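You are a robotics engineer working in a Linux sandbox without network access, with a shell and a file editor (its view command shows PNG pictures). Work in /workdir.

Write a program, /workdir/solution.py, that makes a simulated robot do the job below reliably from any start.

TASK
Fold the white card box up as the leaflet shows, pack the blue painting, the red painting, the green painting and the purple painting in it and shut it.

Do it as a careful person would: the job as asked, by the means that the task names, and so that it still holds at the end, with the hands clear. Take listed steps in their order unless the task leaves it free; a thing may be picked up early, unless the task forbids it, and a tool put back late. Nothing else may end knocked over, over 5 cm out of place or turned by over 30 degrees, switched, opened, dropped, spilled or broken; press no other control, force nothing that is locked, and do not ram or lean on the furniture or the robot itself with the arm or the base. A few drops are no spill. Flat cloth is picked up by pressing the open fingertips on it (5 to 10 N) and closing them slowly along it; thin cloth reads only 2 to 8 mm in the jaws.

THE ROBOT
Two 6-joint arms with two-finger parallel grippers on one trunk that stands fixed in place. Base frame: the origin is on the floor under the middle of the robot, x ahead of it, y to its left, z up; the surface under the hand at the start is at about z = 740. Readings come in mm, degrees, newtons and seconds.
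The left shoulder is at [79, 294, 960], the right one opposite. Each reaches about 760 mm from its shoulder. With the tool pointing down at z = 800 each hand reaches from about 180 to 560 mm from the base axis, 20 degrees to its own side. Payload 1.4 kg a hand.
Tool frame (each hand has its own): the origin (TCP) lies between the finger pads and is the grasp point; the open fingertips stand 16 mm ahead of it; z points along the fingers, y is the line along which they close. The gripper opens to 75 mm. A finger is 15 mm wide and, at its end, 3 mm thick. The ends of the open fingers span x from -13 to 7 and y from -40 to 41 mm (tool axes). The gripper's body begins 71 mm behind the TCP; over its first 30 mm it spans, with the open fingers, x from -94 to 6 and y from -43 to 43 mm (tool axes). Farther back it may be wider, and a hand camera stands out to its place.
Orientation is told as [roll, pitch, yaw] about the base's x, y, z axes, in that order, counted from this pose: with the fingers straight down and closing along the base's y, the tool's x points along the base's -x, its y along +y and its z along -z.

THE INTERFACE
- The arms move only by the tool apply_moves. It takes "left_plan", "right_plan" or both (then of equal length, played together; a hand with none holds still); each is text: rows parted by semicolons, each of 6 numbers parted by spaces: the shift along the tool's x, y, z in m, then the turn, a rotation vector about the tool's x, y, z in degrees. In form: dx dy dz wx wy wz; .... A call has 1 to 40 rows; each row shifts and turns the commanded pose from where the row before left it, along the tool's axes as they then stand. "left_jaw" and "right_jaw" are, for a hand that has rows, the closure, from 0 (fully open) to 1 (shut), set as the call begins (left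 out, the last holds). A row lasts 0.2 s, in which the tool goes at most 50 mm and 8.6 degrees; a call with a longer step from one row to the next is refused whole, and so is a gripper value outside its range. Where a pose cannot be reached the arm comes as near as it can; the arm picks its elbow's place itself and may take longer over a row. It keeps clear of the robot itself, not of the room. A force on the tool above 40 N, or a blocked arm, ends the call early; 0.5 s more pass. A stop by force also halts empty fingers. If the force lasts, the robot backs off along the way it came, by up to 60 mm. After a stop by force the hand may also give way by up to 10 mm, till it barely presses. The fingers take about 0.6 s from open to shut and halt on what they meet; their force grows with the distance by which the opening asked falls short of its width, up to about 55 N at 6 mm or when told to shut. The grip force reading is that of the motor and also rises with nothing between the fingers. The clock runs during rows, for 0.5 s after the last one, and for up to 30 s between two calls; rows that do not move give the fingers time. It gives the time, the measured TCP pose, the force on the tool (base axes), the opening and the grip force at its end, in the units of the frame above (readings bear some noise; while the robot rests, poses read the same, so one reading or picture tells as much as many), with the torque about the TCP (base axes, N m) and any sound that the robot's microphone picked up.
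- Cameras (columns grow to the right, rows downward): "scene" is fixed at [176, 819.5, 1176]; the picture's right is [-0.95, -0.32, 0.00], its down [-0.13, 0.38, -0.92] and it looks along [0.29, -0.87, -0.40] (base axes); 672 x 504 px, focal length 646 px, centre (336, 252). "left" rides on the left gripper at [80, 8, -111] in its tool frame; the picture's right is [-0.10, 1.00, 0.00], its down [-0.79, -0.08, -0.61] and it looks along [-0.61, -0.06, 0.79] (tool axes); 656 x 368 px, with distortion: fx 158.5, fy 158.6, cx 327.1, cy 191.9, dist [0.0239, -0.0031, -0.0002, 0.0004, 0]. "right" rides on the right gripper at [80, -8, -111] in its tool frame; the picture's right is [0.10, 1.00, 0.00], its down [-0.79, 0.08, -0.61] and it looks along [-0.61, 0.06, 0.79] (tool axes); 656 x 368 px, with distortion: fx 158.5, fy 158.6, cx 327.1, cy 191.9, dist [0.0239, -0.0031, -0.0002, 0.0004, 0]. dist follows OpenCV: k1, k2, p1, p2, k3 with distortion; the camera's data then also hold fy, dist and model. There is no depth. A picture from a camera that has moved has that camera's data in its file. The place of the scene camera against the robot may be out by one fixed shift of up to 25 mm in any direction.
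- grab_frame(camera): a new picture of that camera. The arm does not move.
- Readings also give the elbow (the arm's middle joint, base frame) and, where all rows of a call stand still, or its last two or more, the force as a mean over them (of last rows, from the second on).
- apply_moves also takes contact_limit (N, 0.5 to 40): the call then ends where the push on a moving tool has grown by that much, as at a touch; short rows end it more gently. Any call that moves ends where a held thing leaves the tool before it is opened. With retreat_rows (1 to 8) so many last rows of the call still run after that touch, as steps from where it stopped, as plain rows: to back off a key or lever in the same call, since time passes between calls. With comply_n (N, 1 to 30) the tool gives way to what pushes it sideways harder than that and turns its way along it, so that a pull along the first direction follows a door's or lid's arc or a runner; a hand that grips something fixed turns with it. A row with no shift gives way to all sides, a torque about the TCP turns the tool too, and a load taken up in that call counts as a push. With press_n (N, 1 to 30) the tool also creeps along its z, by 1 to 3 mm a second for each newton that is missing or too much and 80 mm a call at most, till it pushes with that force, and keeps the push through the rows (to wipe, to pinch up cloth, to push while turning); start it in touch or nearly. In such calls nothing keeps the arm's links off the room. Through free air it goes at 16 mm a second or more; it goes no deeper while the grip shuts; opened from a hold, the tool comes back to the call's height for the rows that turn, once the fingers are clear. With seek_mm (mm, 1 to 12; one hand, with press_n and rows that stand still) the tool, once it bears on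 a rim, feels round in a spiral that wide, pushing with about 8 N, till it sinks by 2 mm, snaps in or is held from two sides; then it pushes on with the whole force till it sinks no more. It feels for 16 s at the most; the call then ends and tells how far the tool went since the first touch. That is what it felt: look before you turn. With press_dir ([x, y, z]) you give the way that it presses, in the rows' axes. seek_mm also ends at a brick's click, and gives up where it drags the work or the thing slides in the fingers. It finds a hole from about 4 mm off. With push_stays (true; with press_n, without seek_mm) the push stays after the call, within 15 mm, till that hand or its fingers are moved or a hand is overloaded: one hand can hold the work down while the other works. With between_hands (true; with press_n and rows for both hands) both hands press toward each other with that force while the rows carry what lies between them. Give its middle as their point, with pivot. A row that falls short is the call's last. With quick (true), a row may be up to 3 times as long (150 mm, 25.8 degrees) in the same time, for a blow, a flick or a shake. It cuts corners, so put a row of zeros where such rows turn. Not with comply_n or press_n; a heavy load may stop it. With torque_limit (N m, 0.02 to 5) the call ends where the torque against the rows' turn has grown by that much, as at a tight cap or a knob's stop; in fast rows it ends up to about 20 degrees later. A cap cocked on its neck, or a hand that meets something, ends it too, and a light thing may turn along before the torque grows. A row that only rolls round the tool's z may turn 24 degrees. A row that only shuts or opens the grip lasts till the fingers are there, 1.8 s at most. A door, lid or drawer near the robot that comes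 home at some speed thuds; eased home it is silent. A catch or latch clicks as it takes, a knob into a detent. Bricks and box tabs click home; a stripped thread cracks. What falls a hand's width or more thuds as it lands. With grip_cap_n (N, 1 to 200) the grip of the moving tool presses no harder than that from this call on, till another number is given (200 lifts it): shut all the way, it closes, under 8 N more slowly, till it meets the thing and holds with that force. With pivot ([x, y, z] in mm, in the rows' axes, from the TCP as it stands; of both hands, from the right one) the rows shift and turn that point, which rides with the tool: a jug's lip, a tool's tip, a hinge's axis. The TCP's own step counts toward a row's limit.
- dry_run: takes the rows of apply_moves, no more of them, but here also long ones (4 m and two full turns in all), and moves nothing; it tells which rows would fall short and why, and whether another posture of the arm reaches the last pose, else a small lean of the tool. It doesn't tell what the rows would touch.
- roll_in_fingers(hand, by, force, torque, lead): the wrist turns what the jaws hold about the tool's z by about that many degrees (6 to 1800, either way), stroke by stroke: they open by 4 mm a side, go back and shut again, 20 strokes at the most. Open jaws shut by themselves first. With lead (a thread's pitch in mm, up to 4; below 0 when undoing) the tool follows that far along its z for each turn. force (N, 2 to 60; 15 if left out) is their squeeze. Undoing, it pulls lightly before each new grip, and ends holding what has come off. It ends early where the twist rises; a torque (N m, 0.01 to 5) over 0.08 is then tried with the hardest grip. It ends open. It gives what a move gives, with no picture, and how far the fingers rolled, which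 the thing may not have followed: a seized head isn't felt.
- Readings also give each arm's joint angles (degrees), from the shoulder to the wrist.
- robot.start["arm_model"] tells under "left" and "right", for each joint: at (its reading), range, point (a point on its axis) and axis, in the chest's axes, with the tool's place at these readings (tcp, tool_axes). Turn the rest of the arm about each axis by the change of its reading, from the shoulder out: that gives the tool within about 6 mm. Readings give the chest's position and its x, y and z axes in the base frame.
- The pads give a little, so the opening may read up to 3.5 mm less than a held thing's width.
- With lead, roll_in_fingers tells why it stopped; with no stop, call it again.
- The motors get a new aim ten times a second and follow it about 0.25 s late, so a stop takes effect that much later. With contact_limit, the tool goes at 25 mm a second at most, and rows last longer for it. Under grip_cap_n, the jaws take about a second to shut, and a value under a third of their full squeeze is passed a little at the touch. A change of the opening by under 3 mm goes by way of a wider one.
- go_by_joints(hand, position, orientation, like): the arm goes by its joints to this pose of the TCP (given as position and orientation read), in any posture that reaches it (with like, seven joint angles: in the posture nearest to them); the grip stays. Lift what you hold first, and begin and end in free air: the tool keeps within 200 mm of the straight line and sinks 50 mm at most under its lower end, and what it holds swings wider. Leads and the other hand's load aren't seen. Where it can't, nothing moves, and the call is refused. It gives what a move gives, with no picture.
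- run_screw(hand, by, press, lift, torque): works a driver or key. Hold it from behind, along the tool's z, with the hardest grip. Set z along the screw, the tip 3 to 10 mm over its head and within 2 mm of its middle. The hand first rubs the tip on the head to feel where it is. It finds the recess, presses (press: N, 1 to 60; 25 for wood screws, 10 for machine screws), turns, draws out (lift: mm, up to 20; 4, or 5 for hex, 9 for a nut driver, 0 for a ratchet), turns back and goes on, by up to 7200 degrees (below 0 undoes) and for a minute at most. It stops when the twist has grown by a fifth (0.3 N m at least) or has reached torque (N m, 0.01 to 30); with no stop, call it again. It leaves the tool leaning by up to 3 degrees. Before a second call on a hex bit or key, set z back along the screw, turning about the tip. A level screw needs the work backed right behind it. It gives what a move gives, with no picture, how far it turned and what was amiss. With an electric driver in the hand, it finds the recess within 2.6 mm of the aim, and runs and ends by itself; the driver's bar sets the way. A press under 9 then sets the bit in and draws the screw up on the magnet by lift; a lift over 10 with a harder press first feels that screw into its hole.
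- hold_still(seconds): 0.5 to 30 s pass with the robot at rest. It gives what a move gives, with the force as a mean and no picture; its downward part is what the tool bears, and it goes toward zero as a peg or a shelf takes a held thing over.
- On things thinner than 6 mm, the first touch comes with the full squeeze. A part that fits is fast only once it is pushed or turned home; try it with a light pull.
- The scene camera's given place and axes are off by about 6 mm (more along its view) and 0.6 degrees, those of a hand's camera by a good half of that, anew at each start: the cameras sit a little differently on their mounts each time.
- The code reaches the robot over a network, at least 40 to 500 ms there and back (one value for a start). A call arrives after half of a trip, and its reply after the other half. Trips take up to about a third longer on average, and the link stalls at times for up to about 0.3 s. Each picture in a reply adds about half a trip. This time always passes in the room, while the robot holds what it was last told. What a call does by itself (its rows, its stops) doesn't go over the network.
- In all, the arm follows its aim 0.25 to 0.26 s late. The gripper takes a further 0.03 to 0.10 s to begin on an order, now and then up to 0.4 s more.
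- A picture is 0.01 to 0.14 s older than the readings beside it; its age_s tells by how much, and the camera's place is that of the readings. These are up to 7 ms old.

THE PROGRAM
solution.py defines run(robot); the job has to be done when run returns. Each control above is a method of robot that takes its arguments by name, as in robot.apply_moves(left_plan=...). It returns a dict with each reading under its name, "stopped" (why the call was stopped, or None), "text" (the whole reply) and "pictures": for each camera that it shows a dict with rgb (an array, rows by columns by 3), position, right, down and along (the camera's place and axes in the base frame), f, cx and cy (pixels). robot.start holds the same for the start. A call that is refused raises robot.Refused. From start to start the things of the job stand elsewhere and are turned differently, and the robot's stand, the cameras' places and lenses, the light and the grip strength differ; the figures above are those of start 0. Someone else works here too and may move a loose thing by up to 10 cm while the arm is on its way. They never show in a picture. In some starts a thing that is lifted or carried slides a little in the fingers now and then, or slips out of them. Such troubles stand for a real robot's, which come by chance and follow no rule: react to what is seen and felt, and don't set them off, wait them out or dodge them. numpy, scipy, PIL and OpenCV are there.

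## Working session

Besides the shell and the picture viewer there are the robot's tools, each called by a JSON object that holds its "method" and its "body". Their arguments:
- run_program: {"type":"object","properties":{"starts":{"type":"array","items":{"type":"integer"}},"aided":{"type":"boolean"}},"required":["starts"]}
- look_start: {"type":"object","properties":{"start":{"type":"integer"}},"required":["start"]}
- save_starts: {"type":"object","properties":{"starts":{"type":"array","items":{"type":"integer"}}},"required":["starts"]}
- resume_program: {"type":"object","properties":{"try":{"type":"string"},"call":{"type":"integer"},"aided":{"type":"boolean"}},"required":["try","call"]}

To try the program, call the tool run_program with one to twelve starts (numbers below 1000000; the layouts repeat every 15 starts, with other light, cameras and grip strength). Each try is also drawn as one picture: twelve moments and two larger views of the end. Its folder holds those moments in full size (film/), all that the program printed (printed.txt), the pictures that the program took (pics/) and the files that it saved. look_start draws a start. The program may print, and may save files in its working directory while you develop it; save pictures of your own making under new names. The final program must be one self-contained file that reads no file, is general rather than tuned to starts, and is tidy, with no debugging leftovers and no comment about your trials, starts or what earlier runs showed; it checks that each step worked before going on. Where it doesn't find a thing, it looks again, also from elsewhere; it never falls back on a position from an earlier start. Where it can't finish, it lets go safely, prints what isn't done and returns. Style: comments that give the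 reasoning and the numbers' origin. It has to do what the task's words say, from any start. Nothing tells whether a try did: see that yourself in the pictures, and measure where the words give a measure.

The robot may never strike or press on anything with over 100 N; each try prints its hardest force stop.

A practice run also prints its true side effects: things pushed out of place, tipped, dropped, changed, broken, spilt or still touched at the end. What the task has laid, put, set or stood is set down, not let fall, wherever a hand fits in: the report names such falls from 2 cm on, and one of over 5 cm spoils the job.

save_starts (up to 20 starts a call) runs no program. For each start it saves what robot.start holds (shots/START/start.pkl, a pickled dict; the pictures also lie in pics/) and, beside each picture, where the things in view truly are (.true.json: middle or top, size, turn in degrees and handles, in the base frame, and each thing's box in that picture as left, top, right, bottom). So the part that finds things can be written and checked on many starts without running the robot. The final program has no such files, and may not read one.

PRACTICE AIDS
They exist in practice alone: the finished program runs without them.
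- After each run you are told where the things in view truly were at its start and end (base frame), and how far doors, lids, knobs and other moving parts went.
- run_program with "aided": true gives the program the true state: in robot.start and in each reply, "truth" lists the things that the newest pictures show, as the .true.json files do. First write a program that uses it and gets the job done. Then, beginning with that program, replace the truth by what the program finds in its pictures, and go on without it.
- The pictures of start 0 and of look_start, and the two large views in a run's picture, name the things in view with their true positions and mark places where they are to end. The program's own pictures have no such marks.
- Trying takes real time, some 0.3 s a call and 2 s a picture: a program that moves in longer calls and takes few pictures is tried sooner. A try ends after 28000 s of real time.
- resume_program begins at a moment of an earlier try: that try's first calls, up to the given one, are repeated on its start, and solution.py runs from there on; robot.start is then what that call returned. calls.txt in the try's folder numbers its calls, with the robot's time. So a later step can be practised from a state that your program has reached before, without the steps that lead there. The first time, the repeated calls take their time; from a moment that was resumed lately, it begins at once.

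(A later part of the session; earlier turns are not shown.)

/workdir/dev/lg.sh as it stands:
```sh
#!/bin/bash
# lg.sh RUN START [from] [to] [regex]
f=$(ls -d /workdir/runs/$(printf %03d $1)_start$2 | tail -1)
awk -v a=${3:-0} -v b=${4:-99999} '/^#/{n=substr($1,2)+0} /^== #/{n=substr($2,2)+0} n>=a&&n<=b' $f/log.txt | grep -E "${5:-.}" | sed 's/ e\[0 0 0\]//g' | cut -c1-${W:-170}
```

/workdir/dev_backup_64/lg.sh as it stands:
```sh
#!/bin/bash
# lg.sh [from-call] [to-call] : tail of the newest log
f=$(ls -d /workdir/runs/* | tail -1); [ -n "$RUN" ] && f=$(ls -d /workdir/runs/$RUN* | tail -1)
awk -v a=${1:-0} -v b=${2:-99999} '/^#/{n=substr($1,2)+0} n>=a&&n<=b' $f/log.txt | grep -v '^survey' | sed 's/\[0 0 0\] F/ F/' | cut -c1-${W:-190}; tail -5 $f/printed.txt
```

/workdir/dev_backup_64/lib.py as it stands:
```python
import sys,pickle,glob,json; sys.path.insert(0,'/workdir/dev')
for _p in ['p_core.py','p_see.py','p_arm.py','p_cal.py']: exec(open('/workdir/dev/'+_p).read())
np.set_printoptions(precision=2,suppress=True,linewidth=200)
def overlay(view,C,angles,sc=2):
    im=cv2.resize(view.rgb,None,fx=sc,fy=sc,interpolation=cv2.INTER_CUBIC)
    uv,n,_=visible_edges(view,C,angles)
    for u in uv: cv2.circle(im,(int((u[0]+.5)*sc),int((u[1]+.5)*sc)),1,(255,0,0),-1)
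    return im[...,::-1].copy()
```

```bash
cd /workdir/dev; cat p_see.py p_cal.py
```

```text
# ---------------------------------------------------------------- the box

CARD = 3.0


def _panels():
    """name: (parent, point on the crease, axis that folds it up, outline, which outline edges are cut)."""
    def both(half, cuts):
        return half + [(-x, y) for x, y in half[::-1]], cuts
    table = {
        'floor': (None, None, None, *both([(91.5, -69), (91.5, 69)], '0000')),
        'front': ('floor', (0, -69), -X, *both([(93.2, -112.2), (93.2, -75), (91.5, -69)], '100010')),
        'top': ('front', (0, -112.2), -X, *both([(89, -118.7), (89, -112.2)], '0000')),
        'inner': ('top', (0, -118.7), -X, *both([(32, -160.3), (35, -163.2), (66.5, -163.2), (69, -160.3), (86, -160.3), (89, -118.7)], '010110110101')),
        'back': ('floor', (0, 69), X, *both([(91.5, 69), (91.5, 112.3)], '1010')),
        'lid': ('back', (0, 112.3), X, *both([(87, 112.3), (87, 240)], '0000')),
        'flap': ('lid', (0, 240), X, *both([(82.5, 240), (70.6, 275.7)], '1110')),
    }
    right = {
        'side': ('floor', (91.5, 0), -Y, [(91.5, -65.7), (134.6, -65.7), (134.6, 65.7), (91.5, 65.7)], '0100'),
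        'ear': ('side', (0, -65.7), -X, [(94.8, -122), (122.7, -122), (132.7, -101.7), (132.7, -65.7), (94.8, -65.7)], '11101'),
        'heel': ('side', (0, 65.7), X, [(94.8, 65.7), (132.7, 65.7), (132.7, 96.4), (122.7, 116.6), (94.8, 116.6)], '01111'),
        'wing': ('lid', (87, 0), -Y, [(87, 118.5), (94, 119.5), (98.5, 122.2), (110.4, 135.2), (122.2, 157), (122.2, 220.6), (87, 234.4)], '0011110'),
    }
    for name, (parent, point, axis, outline, cuts) in right.items():
        table[name + 'R'] = (parent + 'R' * (parent == 'side'), point, axis, outline, cuts)
        table[name + 'L'] = (parent + 'L' * (parent == 'side'), (-point[0], point[1]), axis * [1, -1, 1],
                             [(-x, y) for x, y in outline[::-1]], cuts[-2::-1] + cuts[-1])
    return table


PANELS = _panels()
NAMES = list(PANELS)
CREASES = NAMES[1:]
SLOTS = [[(s * 50.3 - 18.3, -64.9), (s * 50.3 - 18.3, -60.3), (s * 50.3 + 18.3, -60.3), (s * 50.3 + 18.3, -64.9)] for s in (1, -1)]


def _edge_samples(step=5.0):
    """Points along the cut edges and the creases: panel, flat place, direction, and whether the edge is cut."""
    rows = []
    loops = [(k, PANELS[n][3], PANELS[n][4]) for k, n in enumerate(NAMES)] + [(0, slot, '1111') for slot in SLOTS]
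    for k, outline, cuts in loops:
        _, point, axis = PANELS[NAMES[k]][:3]
        for a, b, cut in zip(np.array(outline, float), np.roll(outline, -1, 0), cuts):
            length = np.linalg.norm(b - a)
            if cut == '1' or (k and np.allclose((np.array([a, b]) - point) @ axis[1::-1], 0)):
                n = max(1, int((length - 4) / step))
                d = (b - a) / length
                rows += [(k, *(a + b) / 2 + d * step * (i - (n - 1) / 2), *d, cut == '1') for i in range(n)]
    rows = np.array(rows)
    return rows[:, 0].astype(int), rows[:, 1:3], rows[:, 3:5], rows[:, 5] > 0


def _borders():
    """Each panel's convex hull as eight half planes (x, y, offset), negative inside."""
    out = np.tile([0.0, 0.0, -1.0], (len(NAMES), 8, 1))
    for k, name in enumerate(NAMES):
        planes = ConvexHull(PANELS[name][3]).equations
        out[k, :len(planes)] = planes
    return out


def _rim(name):
    """A panel's outline in pieces so short that the lens leaves them straight."""
    outline = np.array(PANELS[name][3], float)
    P = np.vstack([np.linspace(a, b, 1 + int(np.linalg.norm(b - a) / 20), endpoint=False) for a, b in zip(outline, np.roll(outline, -1, 0))])
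    return np.c_[P, np.full(len(P), CARD / 2)]


def lineage(name):
    return [name] + (lineage(PANELS[name][0]) if PANELS[name][0] else [])


EDGE_PANEL, EDGE_POINT, EDGE_ALONG, EDGE_CUT = _edge_samples()
BORDERS, RIMS = _borders(), [_rim(name) for name in NAMES]
PARENT = np.array([NAMES.index(PANELS[name][0] or name) for name in NAMES])
MOVES = np.array([[crease in lineage(name) for crease in NAMES] for name in NAMES])


def frames(angles):
    """For each panel the move that takes its flat coordinates to its folded place in the floor's frame."""
    out = {'floor': np.eye(4)}
    for name in CREASES:
        parent, point, axis = PANELS[name][:3]
        out[name] = out[parent] @ about(axis, angles.get(name, 0.0), [*point, CARD / 2])
    return out


def placed(B, angles):
    return B @ np.array(list(frames(angles).values()))


def yaw_of(B):
    return np.degrees(np.arctan2(B[1, 0], B[0, 0]))


def flat_pose(x, y, yaw):
    return tf(rot(Z, yaw), [x, y, TABLE])


def slid(B, step):
    """The pose moved over the bench by (x, y, yaw)."""
    return tf(rot(Z, step[2]) @ B[:3, :3], B[:3, 3] + [step[0], step[1], 0])


# ---------------------------------------------------------------- pictures

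BENCH = np.array([1.0, 0.84, 0.61])


class View:
    """One picture, with its lens and the best known pose of its camera.

    `tint` is the bench's colour in this camera; `hands` are the grippers' poses and openings, which tell their black from shadow.
    """

    def __init__(self, picture, tint=None, pose=None, hands=None):
        axes = np.array([picture['right'], picture['down'], picture['along']], float).T
        self.pose = tf(Ro.from_matrix(axes).as_matrix(), picture['position']) if pose is None else pose
        self.f = np.array([picture['f'], picture.get('fy', picture['f'])], float)
        self.centre = np.array([picture['cx'], picture['cy']], float)
        self.dist = np.array(picture.get('dist', np.zeros(5)), float)
        rgb = np.asarray(picture['rgb'], np.float32)
        self.level = float(np.percentile(rgb[..., 2], 97))
        black = (rgb.max(2) < max(45, 0.36 * self.level)).astype(np.uint8)
        if hands:
            near = np.zeros_like(black)
            for T, gap in hands:
                for part in hand_parts(gap):
                    P = ap(T, part)
                    P = P[ap(inv(self.pose), P)[:, 2] > 15]
                    if len(P):
                        cv2.fillConvexPoly(near, cv2.convexHull(self.project(P).astype(np.int32)), 1)
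            black &= cv2.dilate(near, np.ones((13, 13), np.uint8))
        self.black = cv2.dilate(cv2.morphologyEx(black, cv2.MORPH_OPEN, np.ones((3, 3) if hands else (9, 9), np.uint8)), np.ones((5, 5), np.uint8))
        if tint is None:
            P = level_grid((470, 0), (210, 400), 10, TABLE)
            colours = self.sample(rgb, self.project(P), 0)[self.shows(P)]
            tint = np.median(colours / (colours[:, :1] + 1), 0)
        self.tint = tint
        self.rgb = rgb * (BENCH / tint).astype(np.float32)
        self.blue = cv2.GaussianBlur(rgb[..., 2], (0, 0), 0.6)
        soft = cv2.GaussianBlur(self.rgb, (0, 0), 0.8) + 3
        self.pale = np.minimum(soft[..., 2] / soft[..., 0], 1.0)
        card = np.clip((self.pale - 0.76) / 0.1, -1, 1) * (self.black == 0) * (soft.min(2) > 0.4 * soft.max(2))
        card = cv2.resize(card.astype(np.float32), None, fx=1 / 3, fy=1 / 3, interpolation=cv2.INTER_AREA)
        P = self.on_level(3 * np.indices(card.shape)[::-1].reshape(2, -1).T + 1, TABLE).reshape(*card.shape, 3)
        self.card = np.where((np.abs(P[..., 0] - 470) < 280) & (np.abs(P[..., 1]) < 480), card, np.minimum(card, 0))

    def project(self, P, pose=None):
        Pc = ap(inv(self.pose if pose is None else pose), P)
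        z = np.maximum(Pc[..., 2], np.hypot(Pc[..., 0], Pc[..., 1]) / 4 + 1e-6)
        x, y = Pc[..., 0] / z, Pc[..., 1] / z
        k1, k2, p1, p2, k3 = self.dist
        r = np.minimum(x * x + y * y, 7.0)
        g = 1 + r * (k1 + r * (k2 + r * k3))
        return np.stack([x * g + 2 * p1 * x * y + p2 * (r + 2 * x * x), y * g + p1 * (r + 2 * y * y) + 2 * p2 * x * y], -1) * self.f + self.centre

    def rays(self, uv):
        K = np.array([[self.f[0], 0, self.centre[0]], [0, self.f[1], self.centre[1]], [0, 0, 1]])
        xy = cv2.undistortPoints(np.asarray(uv, float).reshape(-1, 1, 2), K, self.dist).reshape(-1, 2)
        return np.c_[xy, np.ones(len(xy))]

    def on_level(self, uv, height):
        """Where these pixels' rays meet a level plane; far away if they don't."""
        d = self.rays(uv) @ self.pose[:3, :3].T
        return self.pose[:3, 3] + d * (self.pose[2, 3] - height) / np.maximum(-d[:, 2:], 1e-3)

    def sample(self, image, uv, outside=np.nan):
        uv = uv.astype(np.float32)
        return cv2.remap(image, uv[..., 0], uv[..., 1], cv2.INTER_LINEAR, borderMode=cv2.BORDER_CONSTANT, borderValue=(outside,) * 3)

    def shows(self, P):
        return self.sample(self.black, self.project(P), 1) == 0


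def level_grid(middle, half, scale, height):
    """Points on a level plane: rows run along the base's x, columns along its y."""
    u, v = (np.arange(-h, h + 1e-6, scale) for h in half)
    return np.stack(np.broadcast_arrays(middle[0] + u[:, None], middle[1] + v[None], height), -1)


def visible_edges(view, pose, F, panels):
    """The samples of these panels that a camera at `pose` should see as an edge: panel, point, pixel, outward normal in the picture, and kind.

    A face that looks up or into the box is white, and ends where the light falls (kind 0). A face that looks at the bench is
    as brown as the bench: there the outline counts, which is a rise of light beyond a dark cut edge (1) or else a step either way (2).
    A crease counts where it is an outline, with both its panels on one side of the line of sight.
    """
    index = np.flatnonzero(panels[EDGE_PANEL])
    k, cut, eye = EDGE_PANEL[index], EDGE_CUT[index], pose[:3, 3]
    G, flat_out = F[k], EDGE_ALONG[index, ::-1] * [1, -1]
    P = np.einsum('kij,kj->ki', G[:, :3, :2], EDGE_POINT[index]) + G[:, :3, 2] * CARD / 2 + G[:, :3, 3]
    along, out, parent_out = (np.einsum('kij,kj->ki', M[:, :3, :2], d) for M, d in ((G, EDGE_ALONG[index]), (G, flat_out), (F[PARENT[k]], flat_out)))
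    sight = eye - P
    across = np.cross(along, sight)
    across /= np.linalg.norm(across, axis=1)[:, None] + 1e-9
    a, b = (across * out).sum(1), (across * parent_out).sum(1)
    across *= np.sign(a)[:, None]
    side = np.sign((sight * G[:, :3, 2]).sum(1))
    face, strip = G[:, :3, 2] * side[:, None], (sight * out).sum(1) > 0
    kind = np.where(cut & (face[:, 2] > -0.35 * side), 0, np.where(cut & strip, 1, 2))
    P = P + CARD / 2 * np.where(cut[:, None], face * np.where(kind == 1, -1, 1)[:, None], across)
    keep = np.where(cut, np.abs(a) > 0.08, a * b < 0) & view.shows(ap(view.pose @ inv(pose), P)[None])[0]
    k, cut, P, along, across, kind = (values[keep] for values in (k, cut, P, along, across, kind))
    Q, e = ((points[None] - F[:, None, :3, 3]) @ F[:, :3, :3] - CARD / 2 * Z for points in (P, eye[None]))
    t = Q[..., 2] / (Q[..., 2] - e[..., 2] + 1e-9)
    hit = Q[..., :2] + t[..., None] * (e - Q)[..., :2]
    covered = (t > 0) & (t < 1) & ((hit @ BORDERS[..., :2].transpose(0, 2, 1) + BORDERS[:, None, :, 2]).max(2) < 1.0)
    covered[k, np.arange(len(k))] = False
    covered[PARENT[k], np.arange(len(k))] &= cut
    free = ~covered.any(0)
    uv, ahead, aside = view.project(np.array([P, P + 0.1 * along, P + 0.1 * across])[:, free], pose)
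    normal = (ahead - uv)[:, ::-1] * [1, -1]
    normal *= (np.sign(((aside - uv) * normal).sum(1)) / (np.linalg.norm(normal, axis=1) + 1e-12))[:, None]
    return k[free], P[free], uv, normal, kind[free]


def edge_steps(view, uv, normal, kind, reach):
    """How much the picture looks like an edge of that kind, at half-pixel offsets out to `reach` across each sample."""
    s = np.arange(-reach - 1, reach + 1.01, 0.5)
    points = uv[:, None] + s[None, :, None] * normal[:, None]
    blue, pale = (sum(view.sample(image, points + d * normal[:, None, ::-1] * [1, -1]) for d in (-2, 0, 2)) / 3 for image in (view.blue, view.pale))
    blue[view.sample(view.black, points, 1) > 0] = np.nan
    fall = (blue[:, :-4] - blue[:, 4:]) / (np.maximum(blue[:, :-4], blue[:, 4:]) + 0.25 * view.level)
    fade = 0.4 * np.maximum(pale[:, :-4] - pale[:, 4:], 0)
    white = np.clip((pale[:, :-4] - 0.66) / 0.12, 0, 1) * (np.maximum(fall, -0.6 * fall * (pale[:, 4:] > 0.78)) + fade)
    return s[2:-2], np.nan_to_num(np.choose(kind[:, None], [white, -fall, np.abs(fall) + fade]))


def cover(view, F):
    """How much more card than bench is seen where the box shows white faces, in patches of 5 x 5 pixels."""
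    mask, eye = np.zeros(view.card.shape, np.uint8), view.pose[:3, 3]
    rims = [ap(T, rim) for T, rim in zip(F, RIMS)]
    outlines = np.split(np.round((view.project(np.vstack(rims)) - 1) / 3 * 8).astype(np.int32), np.cumsum([len(rim) for rim in RIMS])[:-1])
    side = np.sign(((eye - F[:, :3, 3]) * F[:, :3, 2]).sum(1))
    for k in np.argsort([(rim[:, 2].max() > TABLE + 12) * 1000 - np.linalg.norm(rim.mean(0) - eye) for rim in rims]):
        cv2.fillPoly(mask, [outlines[k]], int(side[k] * (F[k, 2, 2] + 0.35) > 0), shift=3)
    return float(view.card[mask > 0].sum()) * 9 / 25


def agreement(views, cameras, F, panels, reach):
    """Edge samples of these panels that the pictures bear out, less those that they don't, plus a share of the covered card."""
    total = 0.0
    for view, pose in zip(views, cameras):
        uv, normal, kind = visible_edges(view, pose, F, panels)[2:]
        total += 0.3 * cover(view, F)
        if len(uv):
            total += (np.clip(edge_steps(view, uv, normal, kind, reach)[1].max(1) / 0.16, 0, 1) - 0.55).sum()
    return total


def nudge(C, x):
    """The pose turned about its own origin by x[:3] degrees and shifted by x[3:6] mm."""
    return tf(cv2.Rodrigues(np.radians(x[:3]))[0] @ C[:3, :3], C[:3, 3] + x[3:6])


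class Fit:
    """The box's place, its creases and the cameras' poses, drawn to the edges in some pictures by robust least squares.

    `box` (mm, degrees), `creases` (name: degrees) and `camera` (degrees, mm) give how far each may be off; panels of `skip` are left out.
    Afterwards hits and samples count each panel's edge samples that were found and looked for, and spread tells how well each crease is known.
    """

    def __init__(self, views, B, angles, creases, box=(8, 3), camera=(0.25, 0.8), skip=(), reaches=(10, 6, 3, 2, 2)):
        prior = np.r_[box[0], box[0], box[1], [creases.get(name, 0) for name in CREASES], np.tile(np.repeat(camera, 3), len(views))]
        prior, n = np.diag(1 / (prior ** 2 + 1e-6)), 3 + len(CREASES)
        panels, x, H = ~MOVES[:, [NAMES.index(name) for name in skip]].any(1), np.zeros(len(prior)), prior
        for reach in (*reaches, None):
            self.B, self.angles = slid(B, x), {name: angles.get(name, 0.0) + d for name, d in zip(CREASES, x[3:])}
            self.cameras = [nudge(view.pose, d) for view, d in zip(views, x[n:].reshape(-1, 6))]
            k, miss, J = (np.concatenate(part) for part in zip(*(self.measure(views, i, panels, reach or 2) for i in range(len(views)))))
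            found, step = np.isfinite(miss), np.zeros(len(x))
            for _ in range(6 if reach else 0):
                w = 1 / (1 + ((miss + J @ step)[found] / (reach / 4)) ** 2) ** 2 / 0.9 ** 2
                H = J[found].T @ (J[found] * w[:, None]) + prior
                step = -np.linalg.solve(H, J[found].T @ (w * miss[found]) + prior @ x)
            x = x + step
        self.hits, self.samples = (dict(zip(NAMES, np.bincount(some, minlength=len(NAMES)))) for some in (k[np.abs(miss) < 1.0], k))
        spread = np.sqrt(np.diag(np.linalg.inv(H)))
        self.spread, self.doubt = dict(zip(CREASES, spread[3:])), max(spread[0], spread[1], 2 * spread[2])
        self.found = sum(self.hits.values())
        self.missed, self.share = len(k) - self.found, self.found / (len(k) + 1e-9)

    def shows(self, name):
        """Whether the edges that hang on this crease were found, and tell its angle."""
        hits, samples = (sum(counts[panel] for panel in NAMES if name in lineage(panel)) for counts in (self.hits, self.samples))
        return hits >= 4 and hits > 0.55 * samples and self.spread[name] < 2.7

    def measure(self, views, i, panels, reach):
        """For each edge sample in one picture: its panel, how many pixels the model lies beyond the edge, and how that changes with each unknown."""
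        view, pose, F = views[i], self.cameras[i], placed(self.B, self.angles)
        k, P, uv, normal, kind = visible_edges(view, pose, F, panels)
        J = np.zeros((len(k), 3 + len(CREASES) + 6 * len(views)))
        if not len(k):
            return k, np.zeros(0), J
        s, step = edge_steps(view, uv, normal, kind, reach)
        rows = np.arange(len(k))
        j = np.clip((np.minimum(step, 0.35) * (1 - 0.5 * (s / reach) ** 2) + 0.2 * step).argmax(1), 1, len(s) - 2)
        j = np.clip(j + np.sign(step[rows, j + 1] - step[rows, j - 1]).astype(int) * (np.maximum(step[rows, j + 1], step[rows, j - 1]) > step[rows, j]), 1, len(s) - 2)
        a, b, c = step[rows, j - 1], step[rows, j], step[rows, j + 1]
        miss = np.where(b > 0.07, -s[j] - 0.25 * np.clip((a - c) / (a - 2 * b + c - 1e-9), -2, 2), np.nan)
        g = ((view.project(P + 0.01 * np.eye(3)[:, None], pose) - uv) * normal).sum(2).T / 0.01

        def turning(point):
            return np.radians(np.cross(P - point, g))
        J[:, :2], J[:, 2] = g[:, :2], turning(self.B[:3, 3])[:, 2]
        for m, name in enumerate(CREASES, 1):
            J[:, 2 + m] = MOVES[k, m] * (turning(ap(F[m], [*PANELS[name][1], CARD / 2])) @ F[m, :3, :3] @ PANELS[name][2])
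        J[:, 3 + len(CREASES) + 6 * i:][:, :6] = -np.c_[turning(pose[:3, 3]), g]
        return k, miss, J


STRIDES = [np.array(d) for d in sorted(itertools.product((0, 1, -1), repeat=3), key=np.count_nonzero) if np.count_nonzero(d) < 3]


def climb(score, x, sizes, turn):
    """Hill climbing over (x, y, yaw) in ever shorter strides; `turn` degrees count as one millimetre."""
    for size in sizes:
        for _ in range(6):
            x, last = max((x + size * d * [1, 1, turn] for d in STRIDES), key=score), x
            if np.allclose(x, last):
                break
    return x


def search_box(views, B, angles):
    """Places near B at which the box's outline covers most card. A loose thing may have been moved by 10 cm."""
    F = placed(np.eye(4), angles)

    def score(x):
        return sum(cover(view, slid(B, x) @ F) for view in views)
    grid = itertools.product(range(-120, 121, 40), range(-120, 121, 40), range(-36, 37, 18))
    return [slid(B, climb(score, x, (16, 8, 4, 2), 0.45)) for x in sorted(grid, key=score)[-4:]]


def scan(views, fit, angles, names):
    """The angles with the named creases set as the pictures bear out best; the expected ones win a near tie."""
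    panels, step = MOVES[:, [NAMES.index(name) for name in names]].any(1), 3 * len(names)
    options = [{**angles, **dict(zip(names, values))} for values in itertools.product(*(np.arange(*SPANS.get(name, (0, 125)), step) for name in names))]
    return max([angles] + options, key=lambda option: agreement(views, fit.cameras, placed(fit.B, option), panels, 1 + step / 6) + 3 * (option is angles))


# No crease rests beyond 125 degrees; only the ears can also be bent the wrong way.
SPANS = {name: (-30, 125) for name in ('earR', 'earL', 'heelR', 'heelL')}


def track(views, B, angles, unsure=(), fixed=()):
    """The fit of the box near B. Each group in `unsure` names creases that may stand at any angle; `fixed` ones can't have moved."""
    creases = {name: 0.6 if name in fixed else 3 for name in CREASES}

    def settle(place):
        return Fit(views, place, angles, {name: spread / 3 for name, spread in creases.items()}, skip=[group[0] for group in unsure], reaches=(10, 8, 6, 4, 2, 2))

    def merit(fit):
        return fit.found - 0.8 * fit.missed + 0.3 * sum(cover(view, placed(fit.B, angles)) for view in views)
    fit = settle(B)
    if fit.share < 0.9 or fit.doubt > 2:
        fit = max([fit] + [settle(place) for place in search_box(views, B, angles)], key=merit)
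        fit = max([fit] + [settle(slid(fit.B, 12 * d)) for d in STRIDES[1:] if not d[2]], key=merit)
    for group in unsure:
        angles = scan(views, fit, angles, group)
    return Fit(views, fit.B, angles, {**creases, **{name: 6 for group in unsure for name in group}}, reaches=(5, 3, 2, 2))


def fingertips(view, mount):
    """The pixel of each open finger's point, found as the apex of its dark outline against the card."""
    tips = []
    for guess in view.project(TIP_MARKS, mount):
        u, v = np.meshgrid(np.arange(-13, 13, 0.125), np.arange(-13, 16, 0.125))
        patch = view.sample(view.blue, np.stack([u, v], -1) + guess)
        dark, light = np.percentile(patch, [4, 70])
        if light - dark < 0.3 * view.level:
            return None
        count, labels, stats, _ = cv2.connectedComponentsWithStats((patch < dark + 0.45 * (light - dark)).astype(np.uint8))
        rows, cols = np.nonzero(labels == 1 + stats[1:, cv2.CC_STAT_AREA].argmax())
        top = rows < rows.min() + 12
        if rows.min() == 0 or np.ptp(cols[top]) > 48:
            return None
        tips.append(guess + [u[0, 0] + cols[top].mean() / 8, v[0, 0] + rows.min() / 8])
    return np.array(tips)


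TIP_MARKS = np.array([[6.0, -39.2, -2.1], [6.0, 39.2, -2.1]])


def match_blank(view, middle, span, yaws, scale):
    """The flat blank's best place near `middle`, by its white against the bench."""
    reach = 320
    P = level_grid(middle, (span + reach,) * 2, scale, TABLE + CARD)
    rgb, seen = view.sample(view.rgb, view.project(P), 0), view.shows(P)
    white = np.clip((rgb[..., 2] / (rgb[..., 0] + 1) - 0.77) / 0.08, -1, 1)
    white[(rgb.min(2) < 0.7 * rgb.max(2)) | (rgb[..., 2] < 0.4 * view.level)] = -1
    white = (white * seen).astype(np.float32)
    best = (-np.inf, None)
    for yaw in yaws:
        R = rot(Z, yaw)[:2, :2]
        shape = np.zeros((int(2 * reach / scale) + 1,) * 2, np.uint8)
        for panel in PANELS.values():
            cv2.fillPoly(shape, [np.round((np.array(panel[3]) @ R.T + reach)[:, ::-1] / scale * 16).astype(np.int32)], 1, shift=4)
        band = np.ones((int(48 / scale) + 1,) * 2, np.uint8)
        template = 2.0 * shape - cv2.dilate(shape, band) - 0.6 * cv2.erode(shape, band)
        scores = cv2.matchTemplate(white, template.astype(np.float32), cv2.TM_CCORR) / np.abs(template).sum()
        _, score, _, (col, row) = cv2.minMaxLoc(scores)
        if score > best[0]:
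            best = (score, flat_pose(middle[0] - span + row * scale, middle[1] - span + col * scale, yaw))
    return best[1]


# ---------------------------------------------------------------- calibration

SURVEY = [(-20, 0, 140, 0, 0, 0), (10, -70, 70, -70, 0, 0), (-40, -90, 60, -20, -5, 25), (-50, 0, 60, 0, -15, 0),
          (-10, 90, 60, 30, 0, -25), (10, 40, 70, 75, 5, 0), (50, 0, 80, 0, 22, 0)]


def sight_blank(view, B):
    """The camera's pose in the frame of the flat blank, which lies near B, and how many edge samples bear it out (none: not seen)."""
    fit = Fit([view], B, {}, {}, box=(0, 0), camera=(3, 10), reaches=(16, 12, 8, 5, 3, 2, 2))
    return inv(B) @ fit.cameras[0], fit.found * (fit.share > 0.7 and fit.found > 50)


def find_blank(view):
    """As sight_blank, for a blank that may lie anywhere on the bench."""
    B = match_blank(view, (450, 0), 260, np.arange(0, 360, 6), 8.0)
    return sight_blank(view, match_blank(view, B[:2, 3], 16, yaw_of(B) + np.arange(-6, 6.1, 1.5), 4.0))


def level_pose(camera, C):
    """The pose on the bench of a frame in which the camera stands at C."""
    R = rot(Z, yaw_of(camera @ inv(C)))
    return tf(R, [*(camera[:3, 3] - R @ C[:3, 3])[:2], TABLE])


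def solve_arms(rig, B, sightings):
    """Sets both arms' errors from the cameras' poses as seen against the blank; returns the blank's place and each sighting's miss."""
    spread = np.tile([1.0, 1.0, 1.0, 3, 3, 3, 0.4, 0.4, 0.4, 8, 8, 4], 2)

    def misses(x):
        out = [x[:24] / spread, x[24:] / 100]
        for hand, links, C in sightings:
            k = 12 * HANDS.index(hand)
            T, S = rig[hand].model(links, x[k:k + 12]), slid(B, x[24:]) @ C @ inv(rig[hand].mount)
            out += [(T[:3, 3] - S[:3, 3]) / 0.6, rotvec(T[:3, :3] @ S[:3, :3].T) / 0.15]
        return np.concatenate(out)
    x = least_squares(misses, np.r_[rig['left'].errors, rig['right'].errors, 0, 0, 0], max_nfev=6).x
    fit = least_squares(misses, x, loss='soft_l1', f_scale=2.0, max_nfev=6)
    rig['left'].errors, rig['right'].errors = fit.x[:12], fit.x[12:24]
    return slid(B, fit.x[24:]), np.abs(fit.fun[27:]).reshape(-1, 6).max(1)


def place_camera(arm, view, marks):
    """Shifts the camera on its hand to where the rays through the fingertips' pixels meet the fingertips."""
    across = [np.eye(3) - np.outer(r, r) / (r @ r) for r in view.rays(np.median(marks, 0)) @ arm.mount[:3, :3].T]
    arm.mount[:3, 3] = np.linalg.solve(sum(across), sum(A @ mark for A, mark in zip(across, TIP_MARKS)))


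def survey(rig, B):
    """Each hand looks at the flat blank from several postures, and the first one once more at the end; returns the blank's place.

    The arms are measured against the blank, so Moved is raised if it has not stayed where it was.
    """
    sightings = []
    for hand, postures in (('left', SURVEY), ('right', SURVEY), ('left', SURVEY[:1])):
        arm, s, marks, middle = rig[hand], SIGN[hand], [], ap(B, [0, 10, 0])
        R = rot(Z, np.degrees(np.arctan2(*(middle - arm_base(hand))[1::-1])))
        rig.fly({other(hand): PARK[other(hand)]}, {other(hand): 75})
        for ahead, aside, height, turn, pitch, roll in postures:
            G = tf(R, middle) @ tool([ahead, s * aside, height], s * turn, pitch, s * roll)
            rig.fly({hand: rig.reachable(hand, G, PARK[other(hand)])}, {hand: 75})
            view, taken = rig.look(hand), sum(h == hand for h, _, _ in sightings)
            marks.append(fingertips(view, arm.mount))
            C, support = sight_blank(view, B) if taken else (None, 0)
            if not support:
                C, support = find_blank(view)
            if support:
                place = level_pose(view.pose, C)
                if np.linalg.norm(place[:3, 3] - B[:3, 3]) > (18 if taken > 2 else 50):
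                    raise Moved
                sightings.append((hand, arm.links, C))
                B, misses = solve_arms(rig, B, sightings)
        if len(postures) > 1:
            marks = [mark for mark in marks if mark is not None]
            if len(marks) < 2 or sum(h == hand for h, _, _ in sightings) < 5:
                raise Trouble('the %s camera does not see the blank well' % hand)
            place_camera(arm, view, marks)
    if np.sort(misses)[-2] > 6 or misses[-1] > 6:
        raise Moved
    return B
```

```bash
cd /workdir/dev; cat p_dev.py; cat mock.py; cat lib.py; cat snaps.py
```

```text
import pickle, os, re, time, glob, traceback
np.set_printoptions(precision=1, suppress=True, linewidth=250)
LOG = open('log.txt', 'w')
DEV = {'truth': {}, 'calls': 0, 'tag': '', 'job': None, 'fresh': [], 'last': {}, 't': 0}
def say(*a):
    print(re.sub(r'\[ +', '[', re.sub(r' +', ' ', ' '.join(str(round(x, 2) if isinstance(x, float) else x) for x in a))), file=LOG, flush=True)
_print = print
def print(*a, **k):
    if 'file' in k: return _print(*a, **k)
    say('!!', *a); _print(*a)
class Spy:
    def __init__(s, robot):
        s.r = robot; s.start = robot.start; s.Refused = robot.Refused; s.keep(robot.start)
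    def keep(s, r):
        for t in r.get('truth', []) or []: DEV['truth'][t['name'].replace('white card box ', '')] = t
        DEV['fresh'] = [t['name'].replace('white card box ', '') for t in r.get('truth', []) or []]
        if 'left_position' in r: DEV['last'] = r; DEV['t'] = r['time_s']
    def __getattr__(s, k):
        def f(**kw):
            r = getattr(s.r, k)(**kw); DEV['calls'] += 1; s.keep(r)
            if k == 'grab_frame': DEV['pic'] = r['pictures'][kw['camera']]
            return r
        return f
TRUE_NAME = {'front wall': 'front', 'wall top': 'top', 'inner wall': 'inner', 'back wall': 'back', 'lid': 'lid', 'lid flap': 'flap'}
for _s, _t in (('left', 'L'), ('right', 'R')):
    TRUE_NAME.update({_s + ' side': 'side' + _t, _s + ' front ear': 'ear' + _t, _s + ' back ear': 'heel' + _t, _s + ' lid wing': 'wing' + _t})
def true_angles():
    return {TRUE_NAME[k]: t['now'] for k, t in DEV['truth'].items() if 'now' in t and k in TRUE_NAME}
def true_box():
    b = DEV['truth']['white card box']; return tf(rot(Z, b['yaw']), [*b['centre'][:2], TABLE])
def truth_line():
    if 'white card box' not in DEV['truth']: return ''
    seen, out = DEV.setdefault('shown', {}), []
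    for k, v in true_angles().items():
        if abs(seen.get(k, 0) - v) >= 0.9: seen[k] = v; out.append('%s=%.0f' % (k, v))
    for k, b in DEV['truth'].items():
        if k == 'white card box' or 'painting' in k:
            v = np.r_[b['centre'], b['yaw'], b['tilt']]
            if np.abs(v - seen.get(k, 0)).max() > (1.9 if k[0] == 'w' else 4): seen[k] = v; out.append('%s(%.0f %.0f %.0f y%.0f t%.0f)' % (k.split()[-1 if k[0] == 'w' else 0], *v))
    return ' '.join(out)
def wrap_method(cls, name):
    def deco(f):
        old = getattr(cls, name); setattr(cls, name, lambda self, *a, **k: f(old, self, *a, **k))
    return deco
r0 = lambda v: np.round(v).astype(int)
def clearance(rig, qs):
    cmd = {h: q + rig[h].effort(q, p) / STIFFNESS for h, (q, p) in qs.items()}; qs = {h: v[0] for h, v in qs.items()}
    cam = min(ap(forward(h, qs[h])[0], [(105, 0, -108), (-94, 43, -71), (-94, -43, -71)])[:, 2].min() for h in HANDS) - TABLE
    return min(apart(qs), apart(cmd)), cam, min(trunk_room(h, Q[h]) for h in HANDS for Q in (qs, cmd)), min((np.minimum(Q[h] - LIMITS[:, 0], LIMITS[:, 1] - Q[h])).min() for h in HANDS for Q in (qs, cmd)), min(Q[h][2] - 28.8 for h in HANDS for Q in (qs, cmd))
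@wrap_method(Rig, 'play')
def _(old, rig, plans, jaws=None, **o):
    job = DEV['job']
    if DEV.get('mock'):
        n = max(len(p) for p in plans.values())
        g = np.min([clearance(rig, {h: plans[h][min(i, len(plans[h]) - 1)] if h in plans else (rig[h].aim, rig[h].push) for h in HANDS}) for i in list(range(0, n, 2)) + [n - 1]], 0)
        M = DEV.setdefault('min', {}); M[DEV['tag']] = np.minimum(g, M.get(DEV['tag'], 999))
        if g[0] < 12 or g[3] < 2 or g[2] < 10: say('   CLOSE', g, DEV['tag'], [f.name + ':%d' % f.lineno for f in traceback.extract_stack()[-6:-2]])
    try: return old(rig, plans, jaws, **o)
    finally:
        Bi = inv(job.B if job.B is not None else np.eye(4)); R = Bi[:3, :3]
        say('#%d' % DEV['calls'], DEV['tag'], *['%s%s e%s F%s w%.0f' % (h[0], r0(ap(Bi, rig[h].pose[:3, 3])), r0(R @ (rig[h].pose[:3, 3] - rig[h].goal[:3, 3])), r0(R @ rig[h].force), rig[h].width) for h in plans if not (job.held and job.held[0] == h and len(plans) > 1)], truth_line())
        extra = [l for l in DEV['last']['text'].split('\n') if l and not l.startswith(('stops so far', 'time_s', 'left_', 'right_', 'left joints', 'right joints', 'chest'))]
        if extra: say('   TEXT #%d' % DEV['calls'], str(extra)[:260])
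@wrap_method(Rig, 'look')
def _(old, rig, hand):
    view, job = old(rig, hand), DEV['job']
    if not DEV.get('mock'):
        pic = {k: v for k, v in DEV['pic'].items() if k != 'rgb'}; pic['png'] = cv2.imencode('.png', np.asarray(DEV['pic']['rgb']))[1]
        pickle.dump(dict(pic=pic, cam=hand, pose=view.pose, tint=view.tint, tag=DEV['tag'], truth=dict(DEV['truth']), ang=true_angles(), B=job.B, est=dict(job.angles), unsure=list(job.unsure), hidden=job.hidden,
                         links=rig[hand].links, tips={h: rig[h].pose for h in HANDS}, widths={h: rig[h].width for h in HANDS}), open('snap_%03d.pkl' % DEV['calls'], 'wb'))
        line = truth_line()
        if line: say('#%d pic' % DEV['calls'], line)
    return view
_track, _solve, _find_painting = track, solve_arms, find_painting
def track(views, B, angles, unsure=(), fixed=()):
    t = time.process_time(); fit = _track(views, B, angles, unsure, fixed); T = true_angles()
    err = '' if 'white card box' not in DEV['truth'] else 'err %s %.1f' % (fit.B[:2, 3] - true_box()[:2, 3], wrap(yaw_of(fit.B) - yaw_of(true_box())))
    say('#%d LOOK %d %.2f d%.1f %.1fs move %.1f' % (DEV['calls'], fit.found, fit.share, fit.doubt, time.process_time() - t, gone(B, fit.B, 150)), err,
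        *['%s%s=%.0f(%s)' % (n, '' if fit.shows(n) else '?', fit.angles[n], '%.0f' % T[n] if n in T else '') for n in CREASES if any(n in g for g in unsure) or (n in T and abs(T[n] - fit.angles[n]) > 6) or (not T and abs(fit.angles[n] - angles[n]) > 3)])
    return fit
def solve_arms(rig, B, sightings):
    B, misses = _solve(rig, B, sightings)
    if len(sightings) > 12: say('CAL', len(sightings), misses, B[:2, 3], yaw_of(B))
    return B, misses
def find_painting(view, colour, *a):
    q, P = _find_painting(view, colour, *a); t = DEV['truth'].get(colour + ' painting')
    if q > 0.3 or a: say('#%d PAINT %s %.2f' % (DEV['calls'], colour, q), '' if P is None else '%s %.0f' % (r0(P[:3, 3]), yaw_of(P)), '' if t is None or P is None else 'err %s %.0f' % (P[:2, 3] - t['centre'][:2], wrap(2 * (yaw_of(P) - t['yaw'])) / 2))
    return q, P
@wrap_method(Folder, 'stance')
def _(old, job, hand, poses, busy, force, coming):
    T = old(job, hand, poses, busy, force, coming); L = inv(job.B) @ T
    say('   hold', hand, r0(L[:3, 3]), 'axis', np.round(10 * L[:3, 2]), 'x', np.round(10 * L[:3, 0]), 'walls %.0f hardest %.0f room %.0f' % (hand_room(T, 0, job.standing(coming)), job.rig[hand].hardest(T), job.rig[hand].room(T)))
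    return T
def save_state():
    os.makedirs('st', exist_ok=True); job = DEV['job']
    pickle.dump(dict(arms={h: job.rig[h].__dict__ for h in HANDS}, truth=DEV['truth'], step=DEV.get('step'), job={k: v for k, v in job.__dict__.items() if k != 'rig'}), open('st/%d.pkl' % DEV['calls'], 'wb'))
for _n in 'calibrate crack fold tuck carry drag heave crease_roll roll_front raise_back shut shift_painting recover'.split():
    @wrap_method(Job, _n)
    def _(old, job, *a, _n=_n, **k):
        if _n != 'recover' and not DEV.get('depth'): save_state()
        DEV['tag'] = _n + (':' + a[0] if a and isinstance(a[0], str) else '') + (':%d,%d,%d' % (*a[0][:2, 3], yaw_of(a[0])) if _n in ('carry', 'drag') else '')
        say('== #%d t%.0f cpu%.0f' % (DEV['calls'], DEV['t'], time.process_time()), DEV['tag']); DEV['tag'] = DEV['tag'][:12] if not DEV.get('mock') else DEV['tag']; DEV['depth'] = DEV.get('depth', 0) + 1
        try: return old(job, *a, **k)
        except Moved: say('   MOVED'); raise
        finally: DEV['depth'] -= 1
@wrap_method(Job, '__init__')
def _(old, job, robot):
    DEV['job'] = job
    if not DEV.get('resume'): return old(job, robot)
    d = pickle.load(open(glob.glob('/workdir/runs/%03d_*/st/%d.pkl' % DEV['resume'])[0], 'rb'))
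    rig = job.rig = Rig.__new__(Rig); rig.robot = robot; rig.heard = ''; rig.arms = {}
    for h in HANDS: rig.arms[h] = Arm.__new__(Arm); rig.arms[h].__dict__.update(d['arms'][h])
    job.__dict__.update(d['job']); DEV['truth'] = {**d['truth'], **DEV['truth']}; DEV['calls'] = DEV['resume'][1]; DEV['skip'] = d['step']
class Halt(Exception): pass
@wrap_method(Job, 'finish')
def _(old, job, step, goes):
    if DEV.get('skip') not in (None, step.__name__): return
    DEV['skip'], DEV['step'] = None, step.__name__
    old(job, step, goes); say('== DONE', step.__name__, '#%d' % DEV['calls'])
    if DEV.get('until') == step.__name__: raise Halt
_run = run
def run(robot):
    try: _run(Spy(robot))
    except Halt: pass
    except Exception: say(traceback.format_exc()); raise
    say('END t%.0f cpu%.0f' % (DEV['t'], time.process_time()), {k: round(v) for k, v in true_angles().items()})
# offline: runs solution.py against a robot that lands exactly on its aim, with perfect eyes; prints the least clearances
import os,sys,pickle,glob,json,time,numpy as np
st=int(sys.argv[1]); os.makedirs('/tmp/mock%d'%st,exist_ok=True); os.chdir('/tmp/mock%d'%st)
G={'__name__':'sol'}; exec(compile(open('/workdir/solution.py').read(),'solution.py','exec'),G); globals().update({k:v for k,v in G.items() if k not in ('__name__',)})
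T={t['name']:t for f in glob.glob('/workdir/shots/%d/pics/*.true.json'%st) for t in json.load(open(f))['things']}
off=[float(v) for v in sys.argv[3:6]] or [0,0,0]
tp=lambda n: slid(flat_pose(*T[n]['centre'][:2],T[n]['yaw']),off if n[0]=='w' else [0,0,0])
class M:
    Refused=RuntimeError
    start=pickle.load(open('/workdir/shots/%d/start.pkl'%st,'rb')); w={'left':75,'right':75}; t=0
    def rep(s):
        rig=DEV['job'].rig; r={'time_s':s.t,'text':'click','stopped':None,'pictures':s.start['pictures']}
        for h in HANDS:
            P=forward(h,rig[h].aim)[0]
            r[h+'_position']=P[:3,3]-TIP*P[:3,2]; r[h+'_orientation']=Ro.from_matrix(P[:3,:3]@DOWN).as_euler('xyz',degrees=True)
            r[h+'_wrist_force']=-rig[h].push[:3]; r[h+'_torque']=[0,0,0]; r[h+'_gripper_width']=max(s.w[h],46*DEV['tag'].startswith('shift'))
        return r
    def apply_moves(s,**k):
        s.t+=0.5+0.2*max(len(k.get(h+'_plan','').split(';')) for h in HANDS)
        for h in s.w:
            if h+'_jaw' in k: s.w[h]=75*(1-k[h+'_jaw'])
        return s.rep()
    def grab_frame(s,camera): return s.rep()
    def go_by_joints(s,**k): return s.rep()
DEV['mock']=True
def look(job): job.unsure=[]; return True
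Bench.look=look
def fake_survey(rig,B):
    for hand, postures in (('left', SURVEY), ('right', SURVEY), ('left', SURVEY[:1])):
        s, middle = SIGN[hand], ap(B, [0, 10, 0]); R = rot(Z, np.degrees(np.arctan2(*(middle - arm_base(hand))[1::-1])))
        rig.fly({other(hand): PARK[other(hand)]})
        for ahead, aside, height, turn, pitch, roll in postures: rig.fly({hand: rig.reachable(hand, tf(R, middle) @ tool([ahead, s * aside, height], s * turn, pitch, s * roll), PARK[other(hand)])})
def cal(job):
    DEV['tag']='cal'; job.B=tp('white card box'); fake_survey(job.rig,job.B); job.paintings={c:tp(c+' painting') for c in HUES}
Job.calibrate=cal
def sight(job,hand,colour,P,within): job.paintings[colour]=P; return P
Folder.sight=sight
if len(sys.argv)>2 and sys.argv[2]!='-': DEV['until']=sys.argv[2]
t=time.time(); G['run'](M())
bad=[(k,v) for k,v in DEV.get('min',{}).items() if os.environ.get('ALL') or v[0]<12 or v[1]<12 or v[2]<10 or v[3]<2 or v[4]<0]
print=_print
print('start',st,'sim %.0f cpu %.0f'%(DEV['t'],time.time()-t),'; '.join('%s h%.0f t%.0f tr%.0f j%.0f r%.0f'%(k,*v) for k,v in bad))
import sys,pickle,glob,json,time,os; sys.path.insert(0,'/workdir/dev')
for _p in ['p_core.py','p_see.py','p_arm.py','p_cal.py']+['p_paint.py']*os.path.exists('/workdir/dev/p_paint.py'): exec(compile(open('/workdir/dev/'+_p).read(),_p,'exec'))
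np.set_printoptions(precision=1,suppress=True,linewidth=200)
ALL=np.ones(len(NAMES),bool)
def overlay(view,B,angles,pose=None,sc=2):
    im=cv2.resize(np.clip(view.rgb,0,255).astype(np.uint8),None,fx=sc,fy=sc,interpolation=cv2.INTER_CUBIC)
    k,P,uv,n,kind=visible_edges(view,view.pose if pose is None else pose,placed(B,angles),ALL)
    if len(k):
        e=edge_steps(view,uv,n,kind,1)[1].max(1)
        for u,v,c in zip(uv,e,kind): cv2.circle(im,(int((u[0]+.5)*sc),int((u[1]+.5)*sc)),2,[(0,200,0),(0,255,255),(0,80,255)][c] if v>0.07 else (255,0,0),-1)
    return im[...,::-1].copy()
def sheet(ims,cols,sc=1):
    ims=[cv2.resize(i,None,fx=sc,fy=sc,interpolation=cv2.INTER_AREA) for i in ims]
    H=max(i.shape[0] for i in ims);W=max(i.shape[1] for i in ims)
    S=np.zeros((H*((len(ims)+cols-1)//cols),W*cols,3),np.uint8)
    for k,im in enumerate(ims): S[k//cols*H:k//cols*H+im.shape[0],k%cols*W:k%cols*W+im.shape[1]]=im
    cv2.imwrite('/tmp/a.png',S)
_T={}
def tints(start):
    if start not in _T: _T[start]={c:View(p).tint for c,p in pickle.load(open('/workdir/shots/%d/start.pkl'%start,'rb'))['pictures'].items()}
    return _T[start]
def snap(f):
    d=pickle.load(open(f,'rb'))
    if 'png' in d['pic']: d['pic']['rgb']=cv2.imdecode(d['pic']['png'],1)
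    d['view']=View(d['pic'],d['tint'] if 'tint' in d else tints(int(f.split('start')[1].split('/')[0]))[d['cam']],d['pose'],[(d['tips'][h],d['widths'][h]) for h in HANDS] if d['cam']!='scene' else None); d['n']=int(f.split('snap_')[1][:-4]); return d
def groups(run):
    out=[];last=-9
    for f in sorted(glob.glob('/workdir/runs/%03d_*/snap_*.pkl'%run),key=lambda f:int(f.split('snap_')[1][:-4])):
        n=int(f.split('snap_')[1][:-4])
        if n!=last+1: out.append([])
        out[-1].append(f); last=n
    return out
import sys,glob,pickle,cv2,numpy as np
# snaps.py cols scale RUN:call ...
cols=int(sys.argv[1]); sc=float(sys.argv[2]); ims=[]
for a in sys.argv[3:]:
    r,c=a.split(':'); f=[f for d in sorted(glob.glob('/workdir/runs/%03d_*'%int(r))) for f in glob.glob(d+'/snap_%03d.pkl'%int(c))][0]
    d=pickle.load(open(f,'rb')); im=np.ascontiguousarray((cv2.imdecode(d['pic']['png'],1) if 'png' in d['pic'] else d['pic']['rgb'])[...,::-1]); im=cv2.resize(im,None,fx=sc,fy=sc,interpolation=cv2.INTER_AREA if sc<1 else cv2.INTER_CUBIC)
    cv2.putText(im,a+' '+d['tag'],(5,18),0,0.6,(0,255,255),2); ims.append(im)
H=max(i.shape[0] for i in ims);W=max(i.shape[1] for i in ims)
S=np.zeros((H*((len(ims)+cols-1)//cols),W*cols,3),np.uint8)
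for k,im in enumerate(ims): S[k//cols*H:k//cols*H+im.shape[0],k%cols*W:k%cols*W+im.shape[1]]=im
cv2.imwrite('/tmp/a.png',S)
```

```bash
cd /workdir; for s in 0 6 9; do echo "--- $s"; dev/lg.sh 66 $s 0 99999 '^==|^!!|TEXT' | head -70 | cut -c1-130; done
```

```text
--- 0
== #0 t0 cpu1 calibrate
== DONE find_box #37
== #39 t64 cpu13 shift_painting:blue
== #50 t87 cpu14 shift_painting:green
== #62 t106 cpu15 shift_painting:red
== #75 t126 cpu16 shift_painting:purple
== DONE make_room #86
== #86 t142 cpu16 crack:sideR
== #105 t172 cpu18 crack:sideL
== #124 t201 cpu19 fold:sideR
== #142 t233 cpu22 crack:sideR
== #161 t263 cpu23 fold:sideR
!! Trying again, as the fingertip did not get under the card.
== #175 t284 cpu25 recover
== #179 t288 cpu26 crack:sideR
== #198 t319 cpu27 fold:sideR
!! Trying again, as the fingertip did not get under the card.
== #211 t339 cpu29 recover
== #215 t344 cpu29 crack:sideR
== #234 t374 cpu31 fold:sideR
== #261 t414 cpu34 fold:sideR
== #278 t441 cpu36 fold:sideL
== DONE raise_sides #308
== #308 t486 cpu42 carry:450,50,-122
== #318 t504 cpu46 carry:450,50,-122
== #328 t521 cpu51 tuck:earR
== #349 t575 cpu58 carry:450,50,-122
== #359 t590 cpu62 carry:450,50,-122
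== #369 t605 cpu66 tuck:heelR
== #384 t644 cpu74 carry:450,-50,-58
== #394 t667 cpu79 carry:450,-50,-58
== #404 t682 cpu83 carry:450,-50,-58
== #414 t696 cpu87 carry:450,-50,-58
== #424 t711 cpu91 carry:450,-50,-58
== #434 t725 cpu95 carry:450,-50,-58
== #444 t740 cpu99 carry:450,-50,-58
== #454 t755 cpu104 carry:450,-50,-58
== #464 t771 cpu108 carry:450,-50,-58
== #474 t788 cpu112 carry:450,-50,-58
== #484 t804 cpu116 carry:450,-50,-58
== #494 t820 cpu120 carry:450,-50,-58
== #504 t836 cpu124 carry:450,-50,-58
== #514 t852 cpu128 carry:450,-50,-58
== #524 t868 cpu132 carry:450,-50,-58
== #534 t885 cpu137 carry:450,-50,-58
!! Not done: turn the ears in; roll the front wall over; fold the wings up; fold the flap up; crease the back wall; pack the paint
--- 6
== #0 t0 cpu1 calibrate
== DONE find_box #37
== #42 t74 cpu14 shift_painting:purple
== #44 t78 cpu14 shift_painting:red
== #56 t96 cpu15 shift_painting:green
== #67 t116 cpu16 shift_painting:blue
== DONE make_room #81
== #81 t134 cpu17 drag:430,0,-90
== #90 t149 cpu20 crack:sideR
== #109 t178 cpu21 crack:sideL
== #128 t208 cpu23 fold:sideR
== #156 t249 cpu26 fold:sideL
== #179 t290 cpu32 fold:sideL
== DONE raise_sides #200
== #200 t325 cpu37 carry:450,50,-122
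== #210 t347 cpu41 tuck:earR
== #225 t383 cpu47 tuck:heelR
== #252 t458 cpu59 carry:450,-50,-58
== #262 t481 cpu63 tuck:earL
== #282 t536 cpu70 tuck:heelL
== DONE turn_ears #297
== #297 t574 cpu79 carry:420,80,-65
== #307 t596 cpu83 heave:front
== #323 t630 cpu87 carry:385,-50,5
== #333 t652 cpu91 crease_roll
== #349 t690 cpu99 roll_front
== #392 t800 cpu123 roll_front
== #434 t908 cpu147 carry:385,-50,5
== #461 t972 cpu171 roll_front
== #514 t1109 cpu199 roll_front
== #556 t1214 cpu220 roll_front
== #598 t1320 cpu243 roll_front
== #640 t1428 cpu264 roll_front
== #682 t1535 cpu290 roll_front
== #724 t1642 cpu314 roll_front
== #766 t1747 cpu337 roll_front
== #808 t1851 cpu357 roll_front
== #850 t1953 cpu376 roll_front
== #892 t2056 cpu395 roll_front
== #934 t2157 cpu414 roll_front
== #976 t2263 cpu437 roll_front
!! Not done: roll the front wall over; fold the wings up; fold the flap up; crease the back wall; pack the paintings; shut the box
--- 9
== #0 t0 cpu1 calibrate
== DONE find_box #37
== #44 t89 cpu15 shift_painting:red
== #55 t115 cpu16 shift_painting:green
== DONE make_room #67
== #67 t139 cpu17 crack:sideR
== #86 t176 cpu19 crack:sideL
== #105 t212 cpu20 fold:sideR
== #126 t252 cpu22 fold:sideR
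== #145 t289 cpu26 fold:sideL
== #168 t335 cpu30 fold:sideL
== DONE raise_sides #186
== #186 t373 cpu35 carry:450,50,-122
== #196 t396 cpu40 tuck:earR
 TEXT #201 ['left hand out of reach, approached as far as the arm can: row 7 (row 7: the arm would meet the other arm; short by 4.
!! Trying again, as a place is out of reach.
== #201 t415 cpu44 recover
== #205 t419 cpu46 tuck:earR
== #222 t461 cpu52 tuck:heelR
== #253 t553 cpu64 carry:450,-50,-58
== #263 t577 cpu68 tuck:earL
== #284 t641 cpu76 tuck:heelL
== DONE turn_ears #299
== #299 t686 cpu84 carry:420,80,-65
== #309 t711 cpu89 heave:front
== #325 t749 cpu94 carry:385,-50,5
== #335 t774 cpu98 crease_roll
== #351 t818 cpu106 roll_front
 TEXT #370 ['heard: click, click']
== DONE lock_front #375
== #375 t882 cpu109 carry:310,0,-90
== #385 t909 cpu114 crack:wingR
== #404 t947 cpu115 crack:wingL
 TEXT #417 ['stopped in row 2 (left hand): the force on the tool passed its limit at 40 N (the readings are from after the stop); 
!! Trying again, as stopped in row 2 (left hand): the force on the tool passed its limit at 40 N (the readings are from after the 
== #417 t971 cpu116 recover
== #421 t975 cpu116 crack:wingL
== #442 t1012 cpu118 fold:wingR
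== #470 t1063 cpu123 fold:wingL
== DONE raise_wings #495
== #495 t1112 cpu127 carry:430,-180,18
== #505 t1140 cpu132 heave:flap
== #521 t1182 cpu137 fold:flap
== DONE raise_flap #542
== #542 t1227 cpu142 raise_back
== DONE crease_back #561
== #561 t1281 cpu150 carry:420,0,-90
== #571 t1311 cpu154 shift_painting:blue
!! Trying again, as the blue painting is not where it was.
== #573 t1320 cpu154 recover
== #577 t1325 cpu156 shift_painting:blue
 TEXT #580 ["right hand out of reach, approached as far as the arm can: row 15 (row 15: the arm would meet the robot's body; short
!! Trying again, as a place is out of reach.
== #580 t1333 cpu157 recover
== #589 t1346 cpu160 shift_painting:blue
 TEXT #590 ["right hand out of reach, approached as far as the arm can: row 27 (row 27: the arm would meet the robot's body; short
!! Trying again, as a place is out of reach.
== #590 t1355 cpu161 recover
== #594 t1358 cpu163 shift_painting:blue
 TEXT #595 ["right hand out of reach, approached as far as the arm can: row 3 (row 3: the arm would meet the robot's body; short b
!! Trying again, as a place is out of reach.
== #595 t1363 cpu163 recover
== #604 t1376 cpu167 shift_painting:blue
 TEXT #605 ["right hand out of reach, approached as far as the arm can: row 27 (row 27: the arm would meet the robot's body; short
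!! Trying again, as a place is out of reach.
== #605 t1386 cpu167 recover
== #609 t1389 cpu169 shift_painting:blue
 TEXT #610 ["right hand out of reach, approached as far as the arm can: row 3 (row 3: the arm would meet the robot's body; short b
!! Trying again, as a place is out of reach.
== #610 t1393 cpu169 recover
```

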